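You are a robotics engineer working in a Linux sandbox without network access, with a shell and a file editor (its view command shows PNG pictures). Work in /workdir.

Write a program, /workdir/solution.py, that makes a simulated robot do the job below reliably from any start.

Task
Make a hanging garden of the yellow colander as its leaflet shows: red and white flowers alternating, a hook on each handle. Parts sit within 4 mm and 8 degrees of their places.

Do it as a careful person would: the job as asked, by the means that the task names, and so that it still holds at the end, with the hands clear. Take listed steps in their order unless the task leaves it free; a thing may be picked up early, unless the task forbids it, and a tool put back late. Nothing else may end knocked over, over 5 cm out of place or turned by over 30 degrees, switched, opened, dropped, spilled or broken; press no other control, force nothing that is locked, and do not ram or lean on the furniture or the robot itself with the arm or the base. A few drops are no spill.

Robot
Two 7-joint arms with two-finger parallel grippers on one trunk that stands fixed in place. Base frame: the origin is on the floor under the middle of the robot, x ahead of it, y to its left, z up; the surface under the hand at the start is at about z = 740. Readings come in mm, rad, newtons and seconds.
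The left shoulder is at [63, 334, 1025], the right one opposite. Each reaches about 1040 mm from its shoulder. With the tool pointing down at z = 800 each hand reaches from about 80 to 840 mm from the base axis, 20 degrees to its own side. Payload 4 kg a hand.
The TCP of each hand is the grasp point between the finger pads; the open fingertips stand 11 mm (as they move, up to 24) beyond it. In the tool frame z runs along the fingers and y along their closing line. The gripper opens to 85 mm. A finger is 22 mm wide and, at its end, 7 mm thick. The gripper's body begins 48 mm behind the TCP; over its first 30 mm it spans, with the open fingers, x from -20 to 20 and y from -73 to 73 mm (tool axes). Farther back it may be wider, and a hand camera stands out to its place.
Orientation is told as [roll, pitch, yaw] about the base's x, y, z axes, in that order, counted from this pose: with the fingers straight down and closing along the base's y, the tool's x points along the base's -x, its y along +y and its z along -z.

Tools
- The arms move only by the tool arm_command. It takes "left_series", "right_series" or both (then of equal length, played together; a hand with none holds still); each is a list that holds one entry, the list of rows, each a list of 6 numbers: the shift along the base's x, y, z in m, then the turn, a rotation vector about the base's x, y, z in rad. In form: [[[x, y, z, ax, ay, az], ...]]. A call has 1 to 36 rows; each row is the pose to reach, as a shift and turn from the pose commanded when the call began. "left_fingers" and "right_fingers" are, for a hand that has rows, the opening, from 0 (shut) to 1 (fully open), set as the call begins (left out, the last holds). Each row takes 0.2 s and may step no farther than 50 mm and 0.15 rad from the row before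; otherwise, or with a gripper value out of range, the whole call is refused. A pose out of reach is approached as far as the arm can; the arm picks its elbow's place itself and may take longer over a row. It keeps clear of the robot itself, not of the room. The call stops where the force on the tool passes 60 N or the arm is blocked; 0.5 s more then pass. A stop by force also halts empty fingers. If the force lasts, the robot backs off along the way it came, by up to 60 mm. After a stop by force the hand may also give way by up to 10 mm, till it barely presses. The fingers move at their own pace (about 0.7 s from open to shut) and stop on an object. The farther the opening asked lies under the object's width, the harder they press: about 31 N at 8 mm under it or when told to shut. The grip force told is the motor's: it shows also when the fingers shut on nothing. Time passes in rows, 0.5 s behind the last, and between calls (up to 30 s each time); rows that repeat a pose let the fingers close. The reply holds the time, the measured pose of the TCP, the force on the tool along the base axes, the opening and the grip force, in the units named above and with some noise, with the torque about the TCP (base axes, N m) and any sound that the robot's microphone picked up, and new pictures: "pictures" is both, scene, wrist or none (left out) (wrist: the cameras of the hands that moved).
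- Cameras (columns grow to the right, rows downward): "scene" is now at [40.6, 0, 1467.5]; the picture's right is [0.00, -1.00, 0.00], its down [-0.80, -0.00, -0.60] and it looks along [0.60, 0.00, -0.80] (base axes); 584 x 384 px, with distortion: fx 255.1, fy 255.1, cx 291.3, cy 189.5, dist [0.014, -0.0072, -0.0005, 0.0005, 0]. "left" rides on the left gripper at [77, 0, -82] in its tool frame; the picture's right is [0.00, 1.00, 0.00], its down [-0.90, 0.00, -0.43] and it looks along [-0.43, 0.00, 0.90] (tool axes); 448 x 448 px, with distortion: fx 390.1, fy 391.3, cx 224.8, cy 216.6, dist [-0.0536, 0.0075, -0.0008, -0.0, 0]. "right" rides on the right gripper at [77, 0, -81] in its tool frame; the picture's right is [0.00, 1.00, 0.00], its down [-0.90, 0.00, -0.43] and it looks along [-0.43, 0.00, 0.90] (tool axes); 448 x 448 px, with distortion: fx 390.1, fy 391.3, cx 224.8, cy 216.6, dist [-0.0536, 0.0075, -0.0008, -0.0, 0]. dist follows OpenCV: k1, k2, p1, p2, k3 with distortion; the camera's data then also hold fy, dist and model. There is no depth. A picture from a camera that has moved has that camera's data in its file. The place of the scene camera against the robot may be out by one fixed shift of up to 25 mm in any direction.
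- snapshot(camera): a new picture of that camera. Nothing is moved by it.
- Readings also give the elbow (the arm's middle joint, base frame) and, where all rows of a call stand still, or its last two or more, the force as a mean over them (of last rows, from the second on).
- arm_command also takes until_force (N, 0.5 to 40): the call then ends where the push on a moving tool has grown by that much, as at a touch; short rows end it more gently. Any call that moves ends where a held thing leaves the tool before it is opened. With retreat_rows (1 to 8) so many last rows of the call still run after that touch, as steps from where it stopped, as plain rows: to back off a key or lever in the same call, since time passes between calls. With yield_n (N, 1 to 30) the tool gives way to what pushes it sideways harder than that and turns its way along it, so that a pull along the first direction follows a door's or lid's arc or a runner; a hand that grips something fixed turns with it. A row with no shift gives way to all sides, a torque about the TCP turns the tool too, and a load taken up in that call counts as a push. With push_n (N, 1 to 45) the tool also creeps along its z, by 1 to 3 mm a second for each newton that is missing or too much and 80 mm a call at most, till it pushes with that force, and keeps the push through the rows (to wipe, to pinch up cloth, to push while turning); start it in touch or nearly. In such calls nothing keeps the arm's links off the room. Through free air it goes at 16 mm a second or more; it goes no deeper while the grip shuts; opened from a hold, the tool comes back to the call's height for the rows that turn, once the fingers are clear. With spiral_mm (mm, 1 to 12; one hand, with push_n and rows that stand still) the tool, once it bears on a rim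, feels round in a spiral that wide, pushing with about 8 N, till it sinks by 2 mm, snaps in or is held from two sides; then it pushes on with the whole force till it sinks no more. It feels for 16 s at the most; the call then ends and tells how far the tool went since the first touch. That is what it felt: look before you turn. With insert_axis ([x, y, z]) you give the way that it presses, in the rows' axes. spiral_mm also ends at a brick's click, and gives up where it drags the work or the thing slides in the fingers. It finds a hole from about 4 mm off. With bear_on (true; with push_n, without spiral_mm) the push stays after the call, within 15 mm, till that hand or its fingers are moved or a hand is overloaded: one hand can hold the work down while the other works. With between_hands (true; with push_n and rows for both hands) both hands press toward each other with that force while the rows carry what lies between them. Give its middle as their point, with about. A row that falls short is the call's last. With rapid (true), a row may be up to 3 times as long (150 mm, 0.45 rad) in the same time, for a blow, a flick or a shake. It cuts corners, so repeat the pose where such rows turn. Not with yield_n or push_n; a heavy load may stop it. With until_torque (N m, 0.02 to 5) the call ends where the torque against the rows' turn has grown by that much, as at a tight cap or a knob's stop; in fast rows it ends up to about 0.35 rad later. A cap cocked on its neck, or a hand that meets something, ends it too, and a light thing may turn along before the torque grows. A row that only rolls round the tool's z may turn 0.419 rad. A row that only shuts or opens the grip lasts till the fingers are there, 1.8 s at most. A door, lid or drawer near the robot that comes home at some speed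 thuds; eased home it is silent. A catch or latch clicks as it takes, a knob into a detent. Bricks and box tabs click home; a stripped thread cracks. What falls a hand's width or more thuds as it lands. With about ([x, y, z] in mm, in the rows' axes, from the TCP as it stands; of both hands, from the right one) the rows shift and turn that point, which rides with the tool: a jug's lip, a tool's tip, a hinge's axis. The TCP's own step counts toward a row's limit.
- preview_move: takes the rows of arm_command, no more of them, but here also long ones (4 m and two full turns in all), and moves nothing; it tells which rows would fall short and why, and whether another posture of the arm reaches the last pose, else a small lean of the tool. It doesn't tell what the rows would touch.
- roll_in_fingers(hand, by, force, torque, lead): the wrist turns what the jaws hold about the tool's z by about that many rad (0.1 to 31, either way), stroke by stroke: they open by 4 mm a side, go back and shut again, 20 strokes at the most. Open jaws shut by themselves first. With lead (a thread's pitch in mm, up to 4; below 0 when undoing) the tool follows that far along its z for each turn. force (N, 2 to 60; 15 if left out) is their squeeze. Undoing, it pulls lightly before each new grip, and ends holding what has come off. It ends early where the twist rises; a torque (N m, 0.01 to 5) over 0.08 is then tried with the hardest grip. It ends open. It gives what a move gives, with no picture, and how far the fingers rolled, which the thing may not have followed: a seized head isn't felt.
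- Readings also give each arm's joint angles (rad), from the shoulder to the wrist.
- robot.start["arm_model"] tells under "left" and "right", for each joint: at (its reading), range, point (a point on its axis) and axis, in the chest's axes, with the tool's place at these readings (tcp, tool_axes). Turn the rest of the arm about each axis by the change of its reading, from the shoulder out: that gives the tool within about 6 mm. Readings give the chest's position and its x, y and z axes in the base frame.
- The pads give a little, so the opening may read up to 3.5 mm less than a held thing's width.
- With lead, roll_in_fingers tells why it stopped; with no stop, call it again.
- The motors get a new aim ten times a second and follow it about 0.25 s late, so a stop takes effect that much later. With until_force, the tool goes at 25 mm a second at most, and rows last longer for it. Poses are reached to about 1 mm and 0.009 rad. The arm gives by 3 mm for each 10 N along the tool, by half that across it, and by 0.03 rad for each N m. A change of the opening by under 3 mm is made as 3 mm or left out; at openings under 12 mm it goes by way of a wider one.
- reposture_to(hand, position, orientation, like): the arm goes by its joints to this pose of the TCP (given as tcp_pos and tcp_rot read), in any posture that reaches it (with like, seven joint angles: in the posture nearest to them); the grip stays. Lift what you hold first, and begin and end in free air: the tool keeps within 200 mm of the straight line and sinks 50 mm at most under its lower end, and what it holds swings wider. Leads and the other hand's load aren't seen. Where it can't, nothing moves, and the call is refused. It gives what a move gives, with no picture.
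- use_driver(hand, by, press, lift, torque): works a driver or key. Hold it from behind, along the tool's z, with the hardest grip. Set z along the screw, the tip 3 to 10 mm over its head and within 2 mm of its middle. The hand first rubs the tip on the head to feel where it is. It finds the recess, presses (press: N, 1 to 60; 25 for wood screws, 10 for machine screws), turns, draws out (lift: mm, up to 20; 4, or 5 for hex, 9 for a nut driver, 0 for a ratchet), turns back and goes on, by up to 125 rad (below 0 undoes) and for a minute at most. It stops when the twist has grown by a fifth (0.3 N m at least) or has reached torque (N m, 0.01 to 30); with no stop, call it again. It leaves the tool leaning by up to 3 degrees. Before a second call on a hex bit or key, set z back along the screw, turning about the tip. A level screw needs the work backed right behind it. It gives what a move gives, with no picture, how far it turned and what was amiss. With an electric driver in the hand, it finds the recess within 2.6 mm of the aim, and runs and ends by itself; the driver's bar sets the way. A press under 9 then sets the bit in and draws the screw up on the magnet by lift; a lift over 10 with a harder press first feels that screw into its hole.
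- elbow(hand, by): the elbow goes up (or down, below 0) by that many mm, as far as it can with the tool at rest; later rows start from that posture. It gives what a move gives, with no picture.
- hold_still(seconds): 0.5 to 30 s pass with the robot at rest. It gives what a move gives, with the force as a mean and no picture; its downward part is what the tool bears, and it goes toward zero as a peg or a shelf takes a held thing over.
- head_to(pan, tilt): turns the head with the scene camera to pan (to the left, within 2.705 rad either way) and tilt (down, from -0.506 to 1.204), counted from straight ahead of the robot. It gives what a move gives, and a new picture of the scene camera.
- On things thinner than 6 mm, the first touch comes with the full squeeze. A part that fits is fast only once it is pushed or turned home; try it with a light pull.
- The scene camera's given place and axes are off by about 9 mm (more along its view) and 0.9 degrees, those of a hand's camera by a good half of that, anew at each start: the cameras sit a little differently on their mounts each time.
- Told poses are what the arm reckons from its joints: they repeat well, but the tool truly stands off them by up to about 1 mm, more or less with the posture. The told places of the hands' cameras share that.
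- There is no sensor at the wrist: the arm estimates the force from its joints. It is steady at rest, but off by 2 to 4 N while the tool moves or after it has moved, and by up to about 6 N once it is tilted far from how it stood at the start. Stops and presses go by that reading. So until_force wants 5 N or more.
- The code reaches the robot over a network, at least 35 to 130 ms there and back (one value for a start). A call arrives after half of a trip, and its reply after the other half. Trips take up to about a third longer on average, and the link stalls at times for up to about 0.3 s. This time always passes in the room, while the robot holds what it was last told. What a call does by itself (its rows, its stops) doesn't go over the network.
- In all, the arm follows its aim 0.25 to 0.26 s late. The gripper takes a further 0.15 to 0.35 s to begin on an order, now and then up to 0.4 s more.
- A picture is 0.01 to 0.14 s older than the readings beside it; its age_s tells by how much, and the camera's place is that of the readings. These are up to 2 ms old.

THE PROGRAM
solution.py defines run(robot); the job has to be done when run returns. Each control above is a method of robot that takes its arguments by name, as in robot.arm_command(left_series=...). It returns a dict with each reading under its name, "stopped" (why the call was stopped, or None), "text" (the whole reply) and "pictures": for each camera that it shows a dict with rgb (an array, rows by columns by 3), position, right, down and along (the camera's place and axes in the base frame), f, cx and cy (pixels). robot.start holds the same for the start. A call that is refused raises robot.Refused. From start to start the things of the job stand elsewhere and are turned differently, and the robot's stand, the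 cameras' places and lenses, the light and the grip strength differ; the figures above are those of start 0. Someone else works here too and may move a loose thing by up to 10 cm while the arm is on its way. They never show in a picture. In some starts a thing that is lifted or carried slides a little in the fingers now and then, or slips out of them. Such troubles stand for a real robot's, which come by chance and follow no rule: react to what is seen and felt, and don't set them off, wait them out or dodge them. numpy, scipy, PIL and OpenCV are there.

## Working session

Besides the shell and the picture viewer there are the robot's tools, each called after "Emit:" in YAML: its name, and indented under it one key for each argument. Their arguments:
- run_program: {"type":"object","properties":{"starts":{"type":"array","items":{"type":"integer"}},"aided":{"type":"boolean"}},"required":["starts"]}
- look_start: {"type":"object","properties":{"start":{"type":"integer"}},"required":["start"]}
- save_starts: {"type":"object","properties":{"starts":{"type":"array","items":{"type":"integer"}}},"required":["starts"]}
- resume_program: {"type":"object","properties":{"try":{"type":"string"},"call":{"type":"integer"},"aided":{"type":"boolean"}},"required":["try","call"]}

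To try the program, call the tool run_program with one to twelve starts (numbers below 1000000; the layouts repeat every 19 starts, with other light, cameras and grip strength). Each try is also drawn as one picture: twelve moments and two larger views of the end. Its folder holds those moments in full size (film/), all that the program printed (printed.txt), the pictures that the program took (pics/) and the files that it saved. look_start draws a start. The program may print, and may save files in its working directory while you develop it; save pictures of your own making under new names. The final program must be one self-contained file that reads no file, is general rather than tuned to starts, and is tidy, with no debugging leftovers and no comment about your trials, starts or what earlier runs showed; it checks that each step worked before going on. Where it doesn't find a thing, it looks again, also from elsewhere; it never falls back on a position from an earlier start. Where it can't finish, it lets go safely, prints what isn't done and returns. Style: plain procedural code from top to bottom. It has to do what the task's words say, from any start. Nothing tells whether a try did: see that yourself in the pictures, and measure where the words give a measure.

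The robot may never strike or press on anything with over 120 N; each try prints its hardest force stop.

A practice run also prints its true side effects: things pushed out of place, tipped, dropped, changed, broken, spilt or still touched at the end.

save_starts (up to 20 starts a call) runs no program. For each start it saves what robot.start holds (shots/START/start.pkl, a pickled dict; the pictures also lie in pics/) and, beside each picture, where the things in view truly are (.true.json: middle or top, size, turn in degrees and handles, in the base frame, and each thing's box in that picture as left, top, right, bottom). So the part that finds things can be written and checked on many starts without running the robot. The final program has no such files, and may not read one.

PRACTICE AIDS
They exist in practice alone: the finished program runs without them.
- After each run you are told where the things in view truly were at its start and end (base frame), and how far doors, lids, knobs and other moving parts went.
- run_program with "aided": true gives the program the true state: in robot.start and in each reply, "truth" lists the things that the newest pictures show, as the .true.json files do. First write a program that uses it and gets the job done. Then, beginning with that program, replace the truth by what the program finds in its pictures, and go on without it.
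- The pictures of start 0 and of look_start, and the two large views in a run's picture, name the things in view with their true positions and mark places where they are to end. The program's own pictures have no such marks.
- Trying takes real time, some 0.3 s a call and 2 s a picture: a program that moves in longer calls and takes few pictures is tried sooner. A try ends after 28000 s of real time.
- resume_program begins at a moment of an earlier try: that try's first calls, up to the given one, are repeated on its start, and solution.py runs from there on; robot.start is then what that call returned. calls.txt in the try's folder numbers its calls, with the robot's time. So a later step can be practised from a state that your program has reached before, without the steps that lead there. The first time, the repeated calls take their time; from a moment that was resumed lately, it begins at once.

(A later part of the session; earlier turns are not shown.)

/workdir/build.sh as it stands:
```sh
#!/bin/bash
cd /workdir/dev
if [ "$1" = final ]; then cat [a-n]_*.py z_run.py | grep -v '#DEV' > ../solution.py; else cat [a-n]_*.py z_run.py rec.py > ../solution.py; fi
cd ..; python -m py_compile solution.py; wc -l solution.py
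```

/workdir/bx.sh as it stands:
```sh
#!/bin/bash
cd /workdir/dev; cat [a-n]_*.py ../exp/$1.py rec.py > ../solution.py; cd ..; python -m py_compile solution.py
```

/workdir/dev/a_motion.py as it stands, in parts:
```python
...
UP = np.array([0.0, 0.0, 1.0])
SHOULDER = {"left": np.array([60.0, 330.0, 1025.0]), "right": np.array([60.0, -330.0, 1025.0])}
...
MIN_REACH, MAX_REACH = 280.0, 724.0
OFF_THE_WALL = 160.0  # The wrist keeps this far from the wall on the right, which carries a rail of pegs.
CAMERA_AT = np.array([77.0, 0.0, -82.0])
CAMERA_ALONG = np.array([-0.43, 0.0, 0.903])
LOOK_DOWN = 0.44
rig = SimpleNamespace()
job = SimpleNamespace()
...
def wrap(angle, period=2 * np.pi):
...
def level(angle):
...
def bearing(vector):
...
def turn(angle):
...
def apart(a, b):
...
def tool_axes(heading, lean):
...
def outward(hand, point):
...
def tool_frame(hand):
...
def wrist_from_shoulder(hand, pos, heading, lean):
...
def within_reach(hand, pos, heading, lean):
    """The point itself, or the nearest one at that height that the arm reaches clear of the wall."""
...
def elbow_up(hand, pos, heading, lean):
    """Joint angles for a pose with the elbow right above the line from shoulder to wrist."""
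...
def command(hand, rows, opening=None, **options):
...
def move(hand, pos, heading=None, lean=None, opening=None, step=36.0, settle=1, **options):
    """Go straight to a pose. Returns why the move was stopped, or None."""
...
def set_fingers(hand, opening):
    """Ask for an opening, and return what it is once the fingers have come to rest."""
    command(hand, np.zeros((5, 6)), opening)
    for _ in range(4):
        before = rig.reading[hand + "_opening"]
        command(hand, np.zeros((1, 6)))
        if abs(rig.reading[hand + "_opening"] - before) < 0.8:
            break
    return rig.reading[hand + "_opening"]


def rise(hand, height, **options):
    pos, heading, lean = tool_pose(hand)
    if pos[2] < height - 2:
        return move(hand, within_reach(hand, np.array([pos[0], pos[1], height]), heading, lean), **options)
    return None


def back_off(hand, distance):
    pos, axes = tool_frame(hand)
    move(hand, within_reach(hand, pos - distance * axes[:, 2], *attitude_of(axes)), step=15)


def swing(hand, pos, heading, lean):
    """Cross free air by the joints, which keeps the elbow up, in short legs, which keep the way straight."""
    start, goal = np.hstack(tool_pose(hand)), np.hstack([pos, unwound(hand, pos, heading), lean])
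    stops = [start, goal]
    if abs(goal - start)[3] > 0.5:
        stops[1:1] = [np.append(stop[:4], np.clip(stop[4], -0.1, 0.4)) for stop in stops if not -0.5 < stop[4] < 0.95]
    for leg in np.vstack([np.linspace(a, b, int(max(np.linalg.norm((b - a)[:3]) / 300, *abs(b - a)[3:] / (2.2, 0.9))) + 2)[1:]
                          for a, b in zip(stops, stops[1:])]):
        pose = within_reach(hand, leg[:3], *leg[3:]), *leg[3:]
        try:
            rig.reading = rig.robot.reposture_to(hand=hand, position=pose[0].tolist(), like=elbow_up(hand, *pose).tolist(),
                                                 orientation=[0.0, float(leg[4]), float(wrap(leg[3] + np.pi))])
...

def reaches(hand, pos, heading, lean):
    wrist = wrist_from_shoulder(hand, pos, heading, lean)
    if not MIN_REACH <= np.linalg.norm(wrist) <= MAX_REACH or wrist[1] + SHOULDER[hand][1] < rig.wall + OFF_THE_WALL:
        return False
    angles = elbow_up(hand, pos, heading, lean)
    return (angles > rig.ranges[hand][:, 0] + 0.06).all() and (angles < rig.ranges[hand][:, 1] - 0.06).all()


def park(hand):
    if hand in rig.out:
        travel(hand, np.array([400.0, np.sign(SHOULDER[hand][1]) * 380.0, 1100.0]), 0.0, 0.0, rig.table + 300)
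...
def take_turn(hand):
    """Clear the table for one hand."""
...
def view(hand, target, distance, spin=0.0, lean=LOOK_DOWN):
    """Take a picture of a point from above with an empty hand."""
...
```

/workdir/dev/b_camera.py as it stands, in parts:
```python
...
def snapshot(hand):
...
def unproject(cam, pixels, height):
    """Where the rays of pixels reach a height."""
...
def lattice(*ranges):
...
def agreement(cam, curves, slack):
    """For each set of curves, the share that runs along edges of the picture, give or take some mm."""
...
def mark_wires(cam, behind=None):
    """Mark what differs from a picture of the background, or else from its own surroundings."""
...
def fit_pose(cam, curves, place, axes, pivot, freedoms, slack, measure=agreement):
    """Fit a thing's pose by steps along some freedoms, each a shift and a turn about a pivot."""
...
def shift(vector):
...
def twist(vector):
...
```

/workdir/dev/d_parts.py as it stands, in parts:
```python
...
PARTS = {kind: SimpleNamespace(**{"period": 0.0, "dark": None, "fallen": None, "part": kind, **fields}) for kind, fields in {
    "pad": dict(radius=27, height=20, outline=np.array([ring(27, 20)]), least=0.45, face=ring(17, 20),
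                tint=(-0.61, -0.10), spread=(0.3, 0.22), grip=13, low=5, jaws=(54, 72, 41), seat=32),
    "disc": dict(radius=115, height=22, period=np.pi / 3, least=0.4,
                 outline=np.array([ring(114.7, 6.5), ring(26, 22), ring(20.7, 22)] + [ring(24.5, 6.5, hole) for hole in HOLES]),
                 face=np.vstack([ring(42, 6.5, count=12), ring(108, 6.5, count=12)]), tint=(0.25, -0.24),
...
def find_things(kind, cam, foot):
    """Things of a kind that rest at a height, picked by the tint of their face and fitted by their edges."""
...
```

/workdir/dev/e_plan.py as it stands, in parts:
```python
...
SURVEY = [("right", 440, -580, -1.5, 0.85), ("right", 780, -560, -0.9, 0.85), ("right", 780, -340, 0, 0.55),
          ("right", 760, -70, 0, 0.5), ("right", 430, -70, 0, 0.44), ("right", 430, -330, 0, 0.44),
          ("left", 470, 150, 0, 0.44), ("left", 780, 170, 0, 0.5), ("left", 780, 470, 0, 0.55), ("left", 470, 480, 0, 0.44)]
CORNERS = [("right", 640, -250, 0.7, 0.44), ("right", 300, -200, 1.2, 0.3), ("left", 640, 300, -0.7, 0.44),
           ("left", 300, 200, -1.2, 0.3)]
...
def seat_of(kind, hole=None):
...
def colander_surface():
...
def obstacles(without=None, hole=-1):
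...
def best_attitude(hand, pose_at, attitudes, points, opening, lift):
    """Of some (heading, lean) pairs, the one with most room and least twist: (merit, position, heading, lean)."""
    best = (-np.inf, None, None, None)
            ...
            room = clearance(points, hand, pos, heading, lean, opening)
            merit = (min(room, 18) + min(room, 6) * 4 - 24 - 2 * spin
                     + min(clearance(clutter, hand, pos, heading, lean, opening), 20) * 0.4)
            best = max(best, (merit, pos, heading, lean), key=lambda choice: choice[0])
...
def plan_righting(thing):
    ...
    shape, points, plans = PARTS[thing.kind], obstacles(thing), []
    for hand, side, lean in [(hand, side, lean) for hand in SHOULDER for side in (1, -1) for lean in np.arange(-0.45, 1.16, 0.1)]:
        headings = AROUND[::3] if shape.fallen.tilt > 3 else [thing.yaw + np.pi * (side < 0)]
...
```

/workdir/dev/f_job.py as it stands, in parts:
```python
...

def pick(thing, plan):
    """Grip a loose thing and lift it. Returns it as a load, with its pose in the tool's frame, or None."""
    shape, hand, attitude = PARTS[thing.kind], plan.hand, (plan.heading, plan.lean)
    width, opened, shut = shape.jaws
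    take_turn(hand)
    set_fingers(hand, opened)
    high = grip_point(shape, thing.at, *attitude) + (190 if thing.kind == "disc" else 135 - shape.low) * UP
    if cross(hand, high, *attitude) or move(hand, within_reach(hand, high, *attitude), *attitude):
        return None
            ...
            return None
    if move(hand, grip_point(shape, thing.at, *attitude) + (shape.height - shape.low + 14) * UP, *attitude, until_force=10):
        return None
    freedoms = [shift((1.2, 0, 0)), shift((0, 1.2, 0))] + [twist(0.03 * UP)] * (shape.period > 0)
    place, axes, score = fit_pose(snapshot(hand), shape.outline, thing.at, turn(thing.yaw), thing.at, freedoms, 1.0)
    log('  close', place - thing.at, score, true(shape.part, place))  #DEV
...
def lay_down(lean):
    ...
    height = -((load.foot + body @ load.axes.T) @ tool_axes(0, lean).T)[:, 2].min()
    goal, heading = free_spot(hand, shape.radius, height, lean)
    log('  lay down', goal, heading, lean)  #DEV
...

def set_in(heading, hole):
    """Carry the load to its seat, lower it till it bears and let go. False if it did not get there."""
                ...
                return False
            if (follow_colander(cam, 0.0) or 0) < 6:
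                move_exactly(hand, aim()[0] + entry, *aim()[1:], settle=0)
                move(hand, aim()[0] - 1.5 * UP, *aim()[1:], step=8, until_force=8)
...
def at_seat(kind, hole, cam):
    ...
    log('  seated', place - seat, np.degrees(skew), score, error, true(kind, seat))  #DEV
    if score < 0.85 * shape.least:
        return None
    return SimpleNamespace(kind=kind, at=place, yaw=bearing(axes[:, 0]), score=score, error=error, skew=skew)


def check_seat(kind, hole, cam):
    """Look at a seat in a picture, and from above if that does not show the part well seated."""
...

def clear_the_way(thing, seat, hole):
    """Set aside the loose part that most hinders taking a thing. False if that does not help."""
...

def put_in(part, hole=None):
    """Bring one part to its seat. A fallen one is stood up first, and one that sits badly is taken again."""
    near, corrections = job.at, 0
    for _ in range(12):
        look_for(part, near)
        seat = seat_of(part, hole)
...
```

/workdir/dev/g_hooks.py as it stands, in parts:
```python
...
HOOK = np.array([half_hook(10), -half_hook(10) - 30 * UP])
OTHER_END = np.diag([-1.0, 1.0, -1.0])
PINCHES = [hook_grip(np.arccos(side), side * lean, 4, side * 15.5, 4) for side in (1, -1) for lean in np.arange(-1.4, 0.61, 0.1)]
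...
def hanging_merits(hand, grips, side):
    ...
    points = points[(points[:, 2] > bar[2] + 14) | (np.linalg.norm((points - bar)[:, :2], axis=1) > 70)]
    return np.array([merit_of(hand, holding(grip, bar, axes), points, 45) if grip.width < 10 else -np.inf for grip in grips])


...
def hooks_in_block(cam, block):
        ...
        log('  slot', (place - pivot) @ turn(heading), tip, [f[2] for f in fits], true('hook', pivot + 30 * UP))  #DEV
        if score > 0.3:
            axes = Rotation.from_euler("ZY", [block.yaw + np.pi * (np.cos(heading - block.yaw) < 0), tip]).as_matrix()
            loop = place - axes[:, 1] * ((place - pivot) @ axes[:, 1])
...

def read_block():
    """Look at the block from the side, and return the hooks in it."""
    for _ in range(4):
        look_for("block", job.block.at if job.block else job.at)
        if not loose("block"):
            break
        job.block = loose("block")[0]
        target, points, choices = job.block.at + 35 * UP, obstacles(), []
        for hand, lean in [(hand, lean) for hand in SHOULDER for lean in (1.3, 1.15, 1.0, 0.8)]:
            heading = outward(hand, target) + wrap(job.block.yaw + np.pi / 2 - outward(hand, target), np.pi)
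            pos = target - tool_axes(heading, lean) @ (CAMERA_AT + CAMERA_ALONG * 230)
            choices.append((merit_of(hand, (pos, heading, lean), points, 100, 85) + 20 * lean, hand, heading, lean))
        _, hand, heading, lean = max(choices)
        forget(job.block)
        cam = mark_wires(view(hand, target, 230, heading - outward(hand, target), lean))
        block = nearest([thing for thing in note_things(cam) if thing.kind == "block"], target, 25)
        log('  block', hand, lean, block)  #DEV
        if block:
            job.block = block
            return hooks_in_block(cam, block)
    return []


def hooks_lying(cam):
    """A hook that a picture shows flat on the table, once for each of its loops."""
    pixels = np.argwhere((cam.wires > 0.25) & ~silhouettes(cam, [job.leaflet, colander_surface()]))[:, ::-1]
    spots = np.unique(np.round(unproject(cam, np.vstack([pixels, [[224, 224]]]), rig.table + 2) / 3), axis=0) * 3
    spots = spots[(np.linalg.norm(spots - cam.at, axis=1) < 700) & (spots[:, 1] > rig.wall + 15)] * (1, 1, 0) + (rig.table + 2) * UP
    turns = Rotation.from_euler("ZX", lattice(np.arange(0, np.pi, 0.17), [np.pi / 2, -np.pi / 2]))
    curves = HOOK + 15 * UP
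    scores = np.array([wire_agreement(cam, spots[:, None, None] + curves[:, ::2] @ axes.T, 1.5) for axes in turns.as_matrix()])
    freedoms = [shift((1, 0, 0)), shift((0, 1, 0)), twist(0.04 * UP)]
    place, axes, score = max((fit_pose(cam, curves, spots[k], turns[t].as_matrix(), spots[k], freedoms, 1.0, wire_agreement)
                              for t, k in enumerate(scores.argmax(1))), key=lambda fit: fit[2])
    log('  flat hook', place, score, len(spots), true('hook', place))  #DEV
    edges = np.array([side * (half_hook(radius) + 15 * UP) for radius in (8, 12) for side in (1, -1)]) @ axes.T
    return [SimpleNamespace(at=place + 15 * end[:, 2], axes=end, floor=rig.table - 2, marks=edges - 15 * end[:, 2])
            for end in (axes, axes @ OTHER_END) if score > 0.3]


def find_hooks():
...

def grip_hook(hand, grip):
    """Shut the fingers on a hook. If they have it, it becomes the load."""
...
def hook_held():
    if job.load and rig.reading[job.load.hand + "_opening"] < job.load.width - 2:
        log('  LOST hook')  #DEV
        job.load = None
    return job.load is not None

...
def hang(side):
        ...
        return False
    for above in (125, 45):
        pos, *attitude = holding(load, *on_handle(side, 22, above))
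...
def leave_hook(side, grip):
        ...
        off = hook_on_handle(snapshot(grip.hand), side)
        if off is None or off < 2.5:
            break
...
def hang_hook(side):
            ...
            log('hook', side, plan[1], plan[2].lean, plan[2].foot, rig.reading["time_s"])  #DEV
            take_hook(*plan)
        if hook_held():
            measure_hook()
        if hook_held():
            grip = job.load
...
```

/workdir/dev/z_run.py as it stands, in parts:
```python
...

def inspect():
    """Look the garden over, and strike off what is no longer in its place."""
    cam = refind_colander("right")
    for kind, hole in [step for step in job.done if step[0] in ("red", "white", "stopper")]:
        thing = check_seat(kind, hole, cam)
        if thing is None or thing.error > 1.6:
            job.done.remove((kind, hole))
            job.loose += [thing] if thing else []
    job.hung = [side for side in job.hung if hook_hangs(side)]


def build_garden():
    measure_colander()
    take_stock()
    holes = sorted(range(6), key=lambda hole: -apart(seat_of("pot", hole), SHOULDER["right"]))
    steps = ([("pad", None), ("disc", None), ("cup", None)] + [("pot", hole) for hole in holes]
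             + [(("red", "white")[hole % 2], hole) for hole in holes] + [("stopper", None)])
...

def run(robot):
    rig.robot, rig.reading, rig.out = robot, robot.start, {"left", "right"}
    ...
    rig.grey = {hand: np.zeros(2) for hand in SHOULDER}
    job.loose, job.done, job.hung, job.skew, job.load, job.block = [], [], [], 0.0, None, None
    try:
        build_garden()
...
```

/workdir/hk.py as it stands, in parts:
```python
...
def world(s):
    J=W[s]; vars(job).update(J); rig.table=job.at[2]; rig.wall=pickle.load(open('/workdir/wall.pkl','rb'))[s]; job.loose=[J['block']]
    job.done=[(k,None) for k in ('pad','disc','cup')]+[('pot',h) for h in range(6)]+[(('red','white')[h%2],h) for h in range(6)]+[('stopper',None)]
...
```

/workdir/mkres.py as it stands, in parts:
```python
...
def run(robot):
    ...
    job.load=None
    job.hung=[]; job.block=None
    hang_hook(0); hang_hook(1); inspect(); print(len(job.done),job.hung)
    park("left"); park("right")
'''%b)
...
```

```bash
cd /workdir; cat > ed.py <<'E'
def edit(p,*pairs):
    p='/workdir/'+p; s=open(p).read()
    for pr in pairs:
        if len(pr)==2:
            a,b=pr; assert s.count(a)>=1,(p,a); s=s.replace(a,b)
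        else:
            a,z,b=pr; i=s.index(a); j=s.index(z,i) if z else len(s); s=s[:i]+b+s[j:]
    open(p,'w').write(s)
E
python - <<'E'
from ed import edit
edit('dev/a_motion.py',
('''def reaches(hand, pos, heading, lean):''','def park(hand):','''def reaches(hand, pos, heading, lean):
    """Whether the arm takes a pose with ease, with its wrist clear of the wall and of the trunk."""
    wrist, angles = wrist_from_shoulder(hand, pos, heading, lean), None
    x, y, z = wrist + SHOULDER[hand]
    if MIN_REACH <= np.linalg.norm(wrist) <= MAX_REACH and y >= rig.wall + OFF_THE_WALL and np.hypot(x, y) > (280 if z < 1000 else 200):
        angles = elbow_up(hand, pos, heading, lean)
    return angles is not None and (np.abs(angles - rig.ranges[hand].mean(1)) < np.minimum(np.ptp(rig.ranges[hand], axis=1) / 2 - 0.06, 2.8)).all()


'''))
edit('dev/e_plan.py',
('''            merit = (min(room, 18) + min(room, 6) * 4 - 24 - 2 * spin
''','''            failures = sum(other == hand and apart(place, pos) < 45 and abs(wrap(h - heading)) < 0.45 and abs(t - lean) < 0.18
                           for other, place, h, t in job.failures)
            merit = (min(room, 18) + min(room, 6) * 4 - 24 - 2 * spin - 5 * failures
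'''),
('''    """Of some (heading, lean) pairs, the one with most room and least twist: (merit, position, heading, lean)."""''',
 '''    """Of some (heading, lean) pairs, the one with most room and fewest twists and failures: (merit, position, heading, lean)."""'''),
("np.arange(-0.45, 1.16, 0.1)","np.arange(-0.45, 0.96, 0.1)"))
edit('dev/f_job.py',
('''def pick(thing, plan):''','''    width, opened, shut''','''def pick(thing, plan):
    """Grip a loose thing and lift it. Returns it as a load, with its pose in the tool's frame, or None."""
    shape, hand, attitude = PARTS[thing.kind], plan.hand, (plan.heading, plan.lean)
    sight = (plan.heading, max(plan.lean, 0.15)) if shape.fallen else attitude
'''),
('''    if cross(hand, high, *attitude) or move(hand, within_reach(hand, high, *attitude), *attitude):''',
 '''    if cross(hand, high, *sight) or move(hand, within_reach(hand, high, *sight), *sight):'''),
('''    if move(hand, grip_point(shape, thing.at, *attitude) + (shape.height - shape.low + 14) * UP, *attitude, until_force=10):''',
 '''    if move(hand, grip_point(shape, thing.at, *sight) + (shape.height - shape.low + 14) * UP, *sight, until_force=10):'''),
('''    freedoms = [shift((1.2, 0, 0)), shift((0, 1.2, 0))] + [twist(0.03 * UP)] * (shape.period > 0)
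''','''    freedoms = ([shift((1.2, 0, 0)), shift((0, 1.2, 0))] + [shift(1.5 * UP)] * int(thing.at[2] > rig.table + 5)
                + [twist(0.03 * UP)] * (shape.period > 0))
'''),
('''    goal, heading = free_spot(hand, shape.radius, height, lean)''','def set_in','''    for _ in range(4):
        goal, heading = free_spot(hand, shape.radius, height, lean)
        log('  lay down', goal, heading, lean)  #DEV
        if goal is None:
            break
        cross(hand, goal, heading, lean, shape.radius, 100)
        if not still_held(snapshot(hand)):
            return goal
        if not move(hand, goal + 60 * UP, heading, lean, until_force=15):
            move(hand, goal + 15 * UP, heading, lean, step=15)
            move(hand, goal - (1.5 if shape.part in SOFT else 6) * UP, heading, lean, step=6, until_force=7)
        log('  laid', tool_frame(hand)[0] - goal, rig.reading["stopped"])  #DEV
        if tool_frame(hand)[0][2] < goal[2] + 15:
            let_go()
            return goal
        job.failures.append((hand, goal, heading, lean))
    raise RuntimeError("there is no room to put the %s down" % shape.part)


def measure_disc(cam):
    """Correct how the disc is turned in the fingers, by its holes."""
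    pos, tool = tool_frame(job.load.hand)
    foot = pos + tool @ job.load.foot
    _, axes, score = fit_pose(cam, PARTS["disc"].outline, foot, tool @ job.load.axes, foot,
                              [shift(vector) for vector in np.eye(3)] + [twist(0.035 * UP)], 1.5)
    log('  disc in hand', _ - foot, np.degrees(wrap(bearing(axes[:, 0]) - bearing(tool @ job.load.axes[:, 0]))), score)  #DEV
    if score > 0.12:
        job.load.axes = tool.T @ axes


'''),
('''            if (follow_colander(cam, 0.0) or 0) < 6:
''','''            if load.kind == "disc":
                measure_disc(cam)
            if (follow_colander(cam, 0.0) or 0) < 6:
'''),
('''def put_in(part, hole=None):''',None,'''def put_in(part, hole=None, cam=None):
    """Bring one part to its seat, of which there may be a picture. A fallen one is stood up first, and one that sits badly is taken again."""
    near, corrections = job.at, 0
    for _ in range(14):
        seated = cam and check_seat(part, hole, cam)
        if seated and seated.error <= min(1 + 0.3 * corrections, 2):
            job.done.append((part, hole))
            job.skew += seated.skew
            return
        if not seated:
            look_for(part, near)
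        seat, corrections = seat_of(part, hole), corrections + bool(seated)
        plans = [(plan_take(thing, seat, hole), thing) for thing in ([seated] if seated else loose(part))]
        plan, thing = max((pair for pair in plans if pair[0]), default=(None, None),
                          key=lambda pair: pair[0].merit + 10 * (pair[0].hand in rig.out))
        if plan is None:
            raise RuntimeError("no %s was found within reach" % part)
        log(thing.kind, hole, thing.at[:2], plan.hand, np.degrees([plan.heading, getattr(plan, 'put_heading', 0)]).round(), plan.lean, plan.put_lean, plan.take_merit, plan.merit, rig.reading["time_s"])  #DEV
        near, cam = thing.at, None
        if not seated and plan.take_merit < 10 and clear_the_way(thing, seat, hole):
            continue
        if not pick(thing, plan):
            job.failures.append((plan.hand, thing.at, plan.heading, plan.lean))
            cam = seated and view_seat(part, hole, plan.hand)
        elif PARTS[thing.kind].fallen:
            near = lay_down(plan.put_lean)
        elif set_in(plan.put_heading, hole):
            cam = snapshot(plan.hand)
            if part != "disc":
                follow_colander(cam)
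        else:
            job.failures.append((plan.hand, seat, plan.put_heading, plan.lean))
            cam = view_seat(part, hole, plan.hand)
    raise RuntimeError("the %s could not be put in" % part)
'''),
('''def check_seat(kind, hole, cam):''','def clear_the_way','''def view_seat(kind, hole, hand, spin=0.0):
    take_turn(hand)
    set_fingers(hand, 85)
    cam = view(hand, (seat_of(kind, hole) + job.at) / 2 + 60 * UP, 290, spin)
    follow_colander(cam)
    return cam


def check_seat(kind, hole, cam):
    """Look at a seat in a picture, and from above if that does not show the part well seated."""
    thing = at_seat(kind, hole, cam)
    for spin in (0.9, -0.4):
        if thing is None or thing.error > 1:
            thing = at_seat(kind, hole, view_seat(kind, hole, cam.hand, spin))
    return thing


'''))
edit('dev/z_run.py',
('''def inspect():''','def build_garden','''def inspect():
    """Look the garden over, and put right what is no longer in its place."""
    cam = refind_colander("right")
    for kind, hole in [step for step in job.done if step[0] in ("red", "white", "stopper")]:
        thing = check_seat(kind, hole, cam)
        if thing is None or thing.error > 2:
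            job.done.remove((kind, hole))
            put_in(kind, hole, view_seat(kind, hole, "right"))
    for side in (0, 1):
        if not hook_hangs(side):
            job.hung.remove(side)
            hang_hook(side)


'''),
('''    steps = ([("pad", None)''','def run(robot)','''    for kind in ("pad", "disc", "cup"):
        put_in(kind)
    for hole in holes:
        put_in("pot", hole)
    for hole in holes:
        put_in(("red", "white")[hole % 2], hole)
    put_in("stopper")
    for side in (0, 1):
        hang_hook(side)
    inspect()


'''),
('''    job.loose, job.done, job.hung, job.skew, job.load, job.block = [], [], [], 0.0, None, None
''','''    job.loose, job.done, job.hung, job.failures = [], [], [], []
    job.skew, job.load, job.block = 0.0, None, None
'''))
edit('dev/g_hooks.py',
('''    return np.array([merit_of(hand, holding(grip, bar, axes), points, 45) if grip.width < 10 else -np.inf for grip in grips])''',
'''    return np.array([merit_of(hand, holding(grip, bar, axes), points, 45)
                     if grip.width < 10 and reaches(hand, *holding(grip, *on_handle(side, 22, 60))) else -np.inf for grip in grips])'''),
('''def read_block():''','def grip_hook','''def read_block():
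    """Look at the block from the side, and return the hooks in it."""
    for least in (0.38, 0.3, 0.22, 0.15):
        look_for("block", job.block.at if job.block else job.at)
        if not loose("block"):
            break
        block = job.block = loose("block")[0]
        target, points, choices = block.at + 35 * UP, obstacles(), []
        for hand, lean in [(hand, lean) for hand in SHOULDER for lean in (1.3, 1.15, 1.0, 0.8)]:
            heading = outward(hand, target) + wrap(block.yaw + np.pi / 2 - outward(hand, target), np.pi)
            pos = target - tool_axes(heading, lean) @ (CAMERA_AT + CAMERA_ALONG * 230)
            choices.append((merit_of(hand, (pos, heading, lean), points, 100, 85) + 20 * lean, hand, heading, lean))
        _, hand, heading, lean = max(choices)
        cam = mark_wires(view(hand, target, 230, heading - outward(hand, target), lean))
        place, axes, score = fit_pose(cam, PARTS["block"].outline, block.at, turn(block.yaw), block.at,
                                      [shift((2, 0, 0)), shift((0, 2, 0)), twist(0.02 * UP)], 1.8)
        log('  block', hand, lean, place - block.at, score)  #DEV
        if score > least:
            block.at, block.yaw = place, bearing(axes[:, 0])
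            return hooks_in_block(cam, block)
        forget(block)
    return []


def hook_lying(cam):
    """What looks most like a hook flat on the table, as its middle, its axes and a score."""
    pixels = np.argwhere(cam.edges.any(2) & ~silhouettes(cam, [job.leaflet, colander_surface()]))[:, ::-1]
    spots = np.unique(np.round(unproject(cam, pixels, rig.table + 2) / 3), axis=0) * (3, 3, 0) + (rig.table + 2) * UP
    spots = np.vstack([spots[(np.abs(spots[:, 0] - 600) < 360) & (spots[:, 1] > rig.wall + 15) & (spots[:, 1] < job.at[1] + 420)], job.at])
    turns = Rotation.from_euler("ZX", lattice(np.arange(0, np.pi, 0.17), [np.pi / 2, -np.pi / 2])).as_matrix()
    starts = [spots[agreement(cam, spots[:, None, None] + (HOOK[:, ::2] + 15 * UP) @ axes.T, 1.5).argmax()] for axes in turns]
    return max((fit_pose(cam, HOOK_EDGES, start, axes, start, [shift((1, 0, 0)), shift((0, 1, 0)), twist(0.04 * UP)], 1.0)
                for start, axes in zip(starts, turns)), key=lambda fit: fit[2])


def find_hooks():
    """The hooks in the block, or else one that has fallen on the table, once for each of its loops."""
    hooks = read_block()
    around = [("right", *(job.at + 200 * level(angle))[:2], 0, LOOK_DOWN) for angle in AROUND[::9]]
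    for stop in sorted(around + SURVEY + CORNERS, key=lambda stop: apart(stop[1:], job.lost_at)):
        if hooks:
            break
        middle, axes, score = hook_lying(survey(*stop))
        log('  flat hook', middle, score, true('hook', middle))  #DEV
        if score > 0.25:
            middle, axes, score = hook_lying(view(stop[0], middle, 380))
            log('  closer', middle, score, true('hook', middle))  #DEV
        hooks = [SimpleNamespace(at=middle + 15 * end[:, 2], axes=end, floor=rig.table - 2, marks=(HOOK_EDGES - 15 * UP) @ end.T)
                 for end in (axes, axes @ OTHER_END) if score > 0.4]
    return hooks


'''),
('''OTHER_END = np.diag''','''HOOK_EDGES = np.array([end * (half_hook(radius) + 15 * UP) for radius in (8, 12) for end in (1, -1)])
OTHER_END = np.diag'''),
('''        log('  LOST hook')  #DEV
        job.load = None
''','''        log('  LOST hook')  #DEV
        job.load, job.lost_at = None, tool_frame(job.load.hand)[0]
'''),
('''    for above in (125, 45):''','''    for above in (125, 60, 45):'''),
("        if score > 0.3:\n            axes = Rotation.from_euler(\"ZY\"","        if score > 0.3 + 0.1 * abs(tip):\n            axes = Rotation.from_euler(\"ZY\""),
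('''    for _ in range(12):
        if not hook_held():''','''    job.lost_at = on_handle(side)[0]
    for _ in range(12):
        if not hook_held():'''),
('''            take_hook(*plan)
''','''            take_hook(*plan)
            if not job.load:
                job.failures.append((plan[1], *holding(plan[2], plan[0].at, plan[0].axes)))
'''),
)
edit('mkres.py',("job.hung=[];","job.hung=[]; job.failures=[];"))
edit('hk.py',("job.loose=[J['block']]","job.loose=[J['block']]; job.failures=[]"))
E
./build.sh; python tk.py | grep left | cut -c1-200; python - <<E
from fall import *
import ld,glob
ld.log=lambda *a:print('   ',*[np.round(x,2) if not isinstance(x,str) else x for x in a])
for d in sorted(glob.glob('runs/028_*')+glob.glob('runs/020_*')):
    L,S,J=run_of(d)
    ii=[i for i in S if S[i][0]['load'] is not None and S[i][0]['load'].kind=='disc']
    i=ii[-1]; vars(job).update(S[i][0]); reading_at(L,i)
    print(d[5:],[l.split()[5] for l in open(d+'/log.txt') if 'seated' in l and int(l.split()[0])>i][0],end=''); measure_disc(cam_at(L,S,i))
E
```

```text
1665 solution.py
3 0 [('right', 4, 0.0), 'show y-220 f-1.6 g539', ('left', 0.0), 'show y+220 f1.6 g539'] [23.] 0.3
4 0 [('right', 4, 0.0), 'show y-220 f-1.6 g529', ('left', -0.0), 'show y+220 f1.6 g529'] [25.] 0.3
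15 0 [('right', 24, 1.3), 'show y-220 f-1.6 g530', ('left', 0.2), 'show y+220 f1.6 g530'] [25.] 0.2
15 1 [('right', 24, 1.3), 'show y-220 f-1.6 g530', ('left', 0.0), 'show y+220 f1.6 g530'] [24.] 0.4
16 0 [('right', 24, 1.3), 'show y-220 f-1.6 g529', ('left', 0.0), 'show y+149 f1.6 g459'] [26.] 0.2
16 1 [('right', 24, 1.3), 'show y-220 f-1.6 g529', ('left', -0.0), 'show y+149 f1.6 g459'] [26.] 0.3
020_start0 0.31      disc in hand [ 0.09 -0.06  0.14] 0.27 0.32
020_start1 0.51      disc in hand [ 1.09 -0.79  0.23] 0.0 0.37
020_start13 -0.05      disc in hand [0.23 0.25 0.24] -0.18 0.36
020_start15 -0.31      disc in hand [-0.48 -0.61  0.25] -0.27 0.41
020_start16 0.27      disc in hand [ 0.62 -0.39  0.26] 0.0 0.39
020_start17 -0.29      disc in hand [0.21 0.23 0.07] 0.0 0.41
020_start18 -0.31      disc in hand [ 0.   -0.07  0.52] 0.0 0.39
020_start8 0.12      disc in hand [ 0.23 -0.41  0.23] 0.0 0.35
028_start2 -0.34      disc in hand [-0.38 -0.14 -0.38] -0.33 0.39
028_start3 -0.39      disc in hand [ 0.3  -0.34  0.71] -0.27 0.38
028_start4 -3.06      disc in hand [-0.91 -0.26 -0.28] -3.06 0.31
028_start5 0.39      disc in hand [ 0.68  0.3  -0.14] 0.18 0.44
028_start6 -0.11      disc in hand [0.34 0.17 0.64] -0.18 0.39
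028_start7 -0.42      disc in hand [ 0.    0.14 -0.15] -0.27 0.34
```

```bash
cd /workdir; sed -i 's/spots = np.unique(np.round(unproject(cam, pixels, rig.table + 2) \/ 3), axis=0)/spots = np.unique(np.round(unproject(cam, np.vstack([pixels, [[224, 224]]]), rig.table + 2) \/ 3), axis=0)/' dev/g_hooks.py; cat > tse.py <<'E'
from fall import *
import ld,glob,collections
R=collections.defaultdict(list); last=[]
ld.log=lambda *a:last.append(a); ld.true=lambda *a:''
for d in sum([sorted(glob.glob('runs/%s_*'%a)) for a in sys.argv[1:]],[]):
    L,S,J=run_of(d); steps=J['done']
    for l in open(d+'/log.txt'):
        if ' seated ' not in l: continue
        i=int(l.split()[0]); vars(job).update(S[i][0]); n=len(job.done)
        if n>=len(steps): continue
        cam=cam_at(L,S,i)
        for tag,st in (('full',steps[n:n+1]),('empty',steps[n+1:n+2])):
            for k,h in st:
                last.clear(); t=at_seat(k,h,cam); rough=nearest(find_things(k,cam,seat_of(k,h)[2]),seat_of(k,h),25)
                R[k,tag].append((last[0][3] if last else 0,last[0][4] if last else 9,t is not None,rough is not None))
for k in sorted(R):
    a=np.array(R[k],float); print(k,len(a),'score',np.percentile(a[:,0],[0,5,50,95,100]).round(2),'err',np.percentile(a[:,1],[0,50,95,100]).round(1),'found',a[:,2].sum(),'ok',((a[:,2]>0)&(a[:,1]<=1)).sum(),'rough',a[:,3].sum())
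E
python tse.py 020 028
```

```text
('cup', 'empty') 16 score [0.33 0.34 0.42 0.44 0.44] err [1.6 1.7 2.4 2.5] found 1.0 ok 0 rough 0.0
('cup', 'full') 13 score [0.75 0.75 0.78 0.86 0.87] err [0.1 0.3 0.6 0.7] found 13.0 ok 13 rough 13.0
('disc', 'empty') 13 score [0.02 0.02 0.03 0.05 0.06] err [0.6 1.8 3.7 3.9] found 0.0 ok 0 rough 0.0
('disc', 'full') 16 score [0.55 0.55 0.59 0.62 0.62] err [0.1 0.3 3.2 3.3] found 16.0 ok 13 rough 16.0
('pad', 'full') 14 score [0.71 0.72 0.78 0.84 0.86] err [0.2 0.4 1.  1. ] found 14.0 ok 14 rough 14.0
('pot', 'empty') 76 score [0.   0.   0.21 0.39 0.4 ] err [0.8 1.6 3.  3. ] found 6.0 ok 0 rough 0.0
('pot', 'full') 76 score [0.48 0.51 0.57 0.62 0.66] err [0.1 0.4 0.9 1.2] found 76.0 ok 73 rough 75.0
('red', 'empty') 36 score [0. 0. 0. 0. 0.] err [9. 9. 9. 9.] found 0.0 ok 0 rough 0.0
('red', 'full') 36 score [0.53 0.62 0.69 0.72 0.73] err [0.  0.1 0.2 0.3] found 36.0 ok 36 rough 36.0
('stopper', 'empty') 12 score [0.16 0.16 0.22 0.27 0.29] err [0.5 0.7 0.9 1. ] found 0.0 ok 0 rough 0.0
('stopper', 'full') 15 score [0.47 0.48 0.59 0.66 0.66] err [0.1 0.3 0.6 0.8] found 15.0 ok 15 rough 15.0
('white', 'empty') 36 score [0. 0. 0. 0. 0.] err [9. 9. 9. 9.] found 0.0 ok 0 rough 0.0
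('white', 'full') 36 score [0.63 0.66 0.72 0.76 0.77] err [0.  0.1 0.2 0.3] found 36.0 ok 36 rough 36.0
```

```bash
cd /workdir; python - <<'E'
from ed import edit
edit('dev/f_job.py',("    if score < 0.85 * shape.least:\n        return None\n    return SimpleNamespace(kind=kind, at=place","    if score < (0.85 if rough else 1.05) * shape.least:\n        return None\n    return SimpleNamespace(kind=kind, at=place"))
s=open('mkres.py').read()
s=s.replace("    hang_hook(0); hang_hook(1); inspect(); print(len(job.done),job.hung)\n","    body()\n").replace("'''%b)","'''%b+open('exp/body.py').read())")
open('mkres.py','w').write(s)
open('exp/body.py','w').write('''
def body():
    for side,(up,out) in enumerate(((20,0),(200,120))):
        job.lost_at=job.at
        plan=plan_hook(find_hooks(),side); take_hook(*plan)
        h=plan[1]; pos=tool_frame(h)[0]
        move(h,pos+up*UP+out*level(2.6)); command(h,[[0,0,0.02*k,0,0,0] for k in range(1,5)],40); set_fingers(h,0); set_fingers(h,85); job.load=None
        view(h,np.array([*pos[:2],rig.table]),400); log('dropped',true('hook',pos))
    hang_hook(0); hang_hook(1); inspect(); print(len(job.done),job.hung)
''')
E
python mkres.py; ./bx.sh e5
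```

```text
[821.9, 832.5, 853.0, 862.1, 906.9, 919.5, 930.7, 963.3]
```

Emit:
resume_program:
  try: "020_start0"
  call: 615
  aided: true

```text
start 0: the program ran to its end; ended at 1617 s after 316 calls; force stops 0; side effects: none; picture: runs/029_start0/film.png
truly, at the start (base frame, mm): yellow colander middle [560.0, 19.0, 805.0], turned -88.0 degrees; blue cup stopper middle [830.0, 306.0, 756.0], turned 171.0 degrees; cork pot disc middle [450.0, 331.0, 751.0], turned 163.0 degrees; clay watering cup middle [900.0, 300.0, 780.0], turned 84.0 degrees; round drain pad middle [749.0, 377.0, 750.0], turned -85.0 degrees; white flower plug middle [687.0, -425.0, 788.0], turned -122.0 degrees; red flower plug middle [356.0, -322.0, 788.0], turned -10.0 degrees; little clay pot middle [471.0, -536.0, 767.0], turned -153.0 degrees; white flower plug middle [493.0, -325.0, 788.0], turned -171.0 degrees; little clay pot middle [586.0, -457.0, 767.0], turned 167.0 degrees; red flower plug middle [524.0, -229.0, 788.0], turned -61.0 degrees; little clay pot middle [601.0, -273.0, 767.0], turned -90.0 degrees; large steel hook middle [748.0, -278.0, 770.0], turned -72.0 degrees; little clay pot middle [628.0, -188.0, 767.0], turned 120.0 degrees; red flower plug middle [747.0, -12.0, 788.0], turned 85.0 degrees; little clay pot middle [574.0, -369.0, 767.0], turned 85.0 degrees
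truly, at the end (base frame, mm): yellow colander middle [560.0, 19.0, 805.0], turned -87.0 degrees; blue cup stopper middle [558.0, 19.0, 911.0], turned 143.0 degrees; cork pot disc middle [559.0, 19.0, 875.0], turned 154.0 degrees; clay watering cup middle [559.0, 20.0, 864.0], turned 55.0 degrees; white flower plug middle [603.0, -44.0, 882.0], turned 30.0 degrees; red flower plug middle [516.0, 85.0, 882.0], turned -114.0 degrees; little clay pot middle [593.0, 90.0, 857.0], turned -62.0 degrees; white flower plug middle [594.0, 90.0, 882.0], turned -149.0 degrees; little clay pot middle [515.0, 84.0, 857.0], turned -22.0 degrees; red flower plug middle [638.0, 25.0, 882.0], turned -131.0 degrees; little clay pot middle [526.0, -49.0, 857.0], turned -22.0 degrees; large steel hook middle [568.0, -117.0, 845.0], turned 92.0 degrees; little clay pot middle [482.0, 15.0, 857.0], turned 90.0 degrees; red flower plug middle [526.0, -50.0, 882.0], turned 54.0 degrees; little clay pot middle [602.0, -45.0, 857.0], turned -165.0 degrees; little clay pot middle [637.0, 25.0, 857.0], turned 63.0 degrees
Traceback (most recent call last):
  File "solution.py", line 1626, in run
    try: _run(REC)
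         ~~~~^^^^^
  File "solution.py", line 1580, in run
    body()
    ~~~~^^
  File "solution.py", line 1590, in body
    hang_hook(0); hang_hook(1); inspect(); print(len(job.done),job.hung)
                                ^^^^^^^
NameError: name 'inspect' is not defined. Did you forget to import 'inspect'?
```

```bash
cd /workdir; cut -c1-150 runs/029_start0/log.txt | grep -v ' in None'
```

```text
4   block right 1.30 [0.8 1.6 0.0] 0.52
4   slot [-0.4 -2.4 29.9] -0.05 (0.58, 0.50) T[0.3 -2.0 -41.1] yaw -72 tilt 3
4   slot [-0.6 -0.0 30.0] -0.03 (0.74, 0.57) T[-19.3 60.0 -41.1] yaw -72 tilt 3
11   close [-1.5 -0.9 0.0] 0.55
18   lift [0.2 -0.8 -0.3] None
20   hook grip 4.00
30 dropped T[-21.4 72.3 -98.9] yaw -72 tilt 3
33   block right 1.30 [0.1 -1.0 0.0] 0.59
33   slot [1.2 -2.4 29.9] -0.00 (0.56, 0.47) T[0.3 -1.0 -41.1] yaw -72 tilt 3
33   slot [23.4 -3.7 19.8] 0.85 (0.57, 0.52) T[-19.5 61.0 -41.1] yaw -72 tilt 3
40   close [-1.4 0.1 0.0] 0.53
46   lift [-0.2 -0.4 -0.1] None
48   hook grip 4.00
57 dropped T[-132.2 109.6 -99.7] yaw -162 tilt 90
62   block right 1.30 [-0.5 0.1 0.0] 0.61
62   slot [23.9 -4.4 15.7] 1.01 (0.18, 0.20) T none
62   slot [23.1 -3.7 20.0] 0.84 (0.61, 0.57) T none
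62 hook 0 right 0.20 [-15.5 0.0 21.0] 1088.10
71   close [-1.0 -0.6 0.0] 0.45
78   lift [0.2 0.4 -0.1] None
80   hook grip 4.00
81   showing [491.0 -200.1 1102.8] (0.00, 0.20) ([480.0 -128.6 1068.8], -1.57, 1.45)
96   shown [-0.4 0.0 -0.6] [-0.0 4.4 -0.0] (0.59, 0.37) T none
97 hand over 2.01 0.00 [15.5 0.0 21.0] ([480.0 -80.7 1058.9], -1.57, 1.66) ([480.0 -152.2 1093.7], 1.57, 1.60)
113   met [-0.3 -0.3 -0.3] [0.1 -0.8 0.5] None
115   hook grip 4.00
115   both (4.90, -3.10, -1.70) (-0.60, 1.40, 0.20)
118   showing [460.6 239.9 1096.6] (-0.00, 0.20) ([480.0 168.5 1068.8], 1.57, 1.45)
136   shown [1.1 -0.0 0.2] [-0.0 1.4 -0.0] (0.49, 0.34) T none
144   handle [1.6 -2.1 0.0] 0.44 T[-0.6 1.1 0.9] yaw -88 tilt 0
148   handle [1.0 0.1 0.0] 0.57 T[-1.7 1.0 0.9] yaw -88 tilt 0
158   handle [-1.5 0.0 0.0] 0.59 T[-0.2 1.0 0.9] yaw -88 tilt 0
158   hung [-0.0 2.8 0.0] 0.57 T none
169   handle [0.0 0.3 0.0] 0.60 T[-0.2 0.7 0.9] yaw -88 tilt 0
169   hung [-0.0 1.0 0.0] 0.56 T none
175   block right 1.30 [0.1 -0.3 0.0] 0.63
175   slot [-19.6 3.3 21.4] -0.77 (0.08, 0.06) T none
175   slot [24.7 4.8 14.3] 1.07 (0.18, 0.10) T none
178   flat hook [618.9 -182.1 741.1] 0.70 T[0.1 1.1 -1.1] yaw -162 tilt 90
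180   closer [618.0 -181.8 741.1] 0.67 T[1.0 0.8 -1.1] yaw -162 tilt 90
180 hook 1 right 1.57 [0.0 0.0 22.4] 1326.40
183   close [0.5 1.9 0.0] 0.67
190   lift [0.1 -0.4 -0.1] None
192   hook grip 22.80
193   showing [480.0 -223.7 1082.9] (1.57, 1.40) ([480.0 -130.2 1068.8], -1.57, 1.45)
209   shown [0.6 0.0 1.2] [-0.0 -4.4 -0.0] (0.66, 0.41) T[0.3 -0.4 1.5] yaw 0 tilt 170
210 hand over 0.81 0.10 [-15.5 0.0 21.0] ([382.7 166.8 1130.4], 3.14, 0.02) ([400.6 145.9 1079.6], -1.57, -1.60)
229   met [-0.1 0.2 0.2] [0.5 -0.2 -0.4] None
231   hook grip 4.00
231   both (0.80, -0.90, 0.50) (-1.90, 0.30, 0.80)
234   showing [491.0 238.3 1102.8] (-0.00, 0.20) ([480.0 166.9 1068.8], 1.57, 1.45)
235 REFUSED right ([400.8 75.7 1077.2], -1.57, -0.10) (0.47, 0.26, 0.00, 1.82, -1.02, 0.91, -1.44) [0.8 0.5 0.0 1.1 -0.1 1.5 -2.4] it found no way the
251   shown [3.2 0.0 1.1] [0.0 4.5 -0.0] (0.67, 0.43) T[-1.6 -0.5 -1.6] yaw 0 tilt 8
252 hand over 2.14 0.00 [15.5 0.0 21.0] ([480.0 188.4 1097.1], -1.57, 1.60) ([480.0 117.2 1064.0], 1.57, 1.56)
270   met [-0.7 0.0 0.1] [0.6 -0.7 -0.3] None
272   hook grip 4.00
272   both (3.50, -3.60, -0.50) (-3.40, 0.30, 1.70)
275   showing [460.6 -201.7 1096.6] (0.00, 0.20) ([480.0 -130.2 1068.8], -1.57, 1.45)
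293   shown [-2.0 -0.0 2.2] [0.0 -5.4 -0.0] (0.61, 0.41) T[-1.5 -0.3 -0.1] yaw -1 tilt 167
301   handle [-1.6 0.5 0.0] 0.45 T[1.5 0.1 0.9] yaw -88 tilt 0
305   handle [-0.2 0.6 0.0] 0.68 T[1.7 -0.5 0.9] yaw -88 tilt 0
315   handle [1.7 0.5 0.0] 0.62 T[-0.0 -1.0 0.9] yaw -87 tilt 0
315   hung [0.0 -0.4 0.0] 0.58 T[0.5 -0.6 -0.8] yaw 92 tilt 179
```

```bash
cd /workdir; sed -i 's/if off is None or off < 2.5:/if off is None or off < 2.2:/' dev/g_hooks.py; ./build.sh
```

```text
1665 solution.py
```

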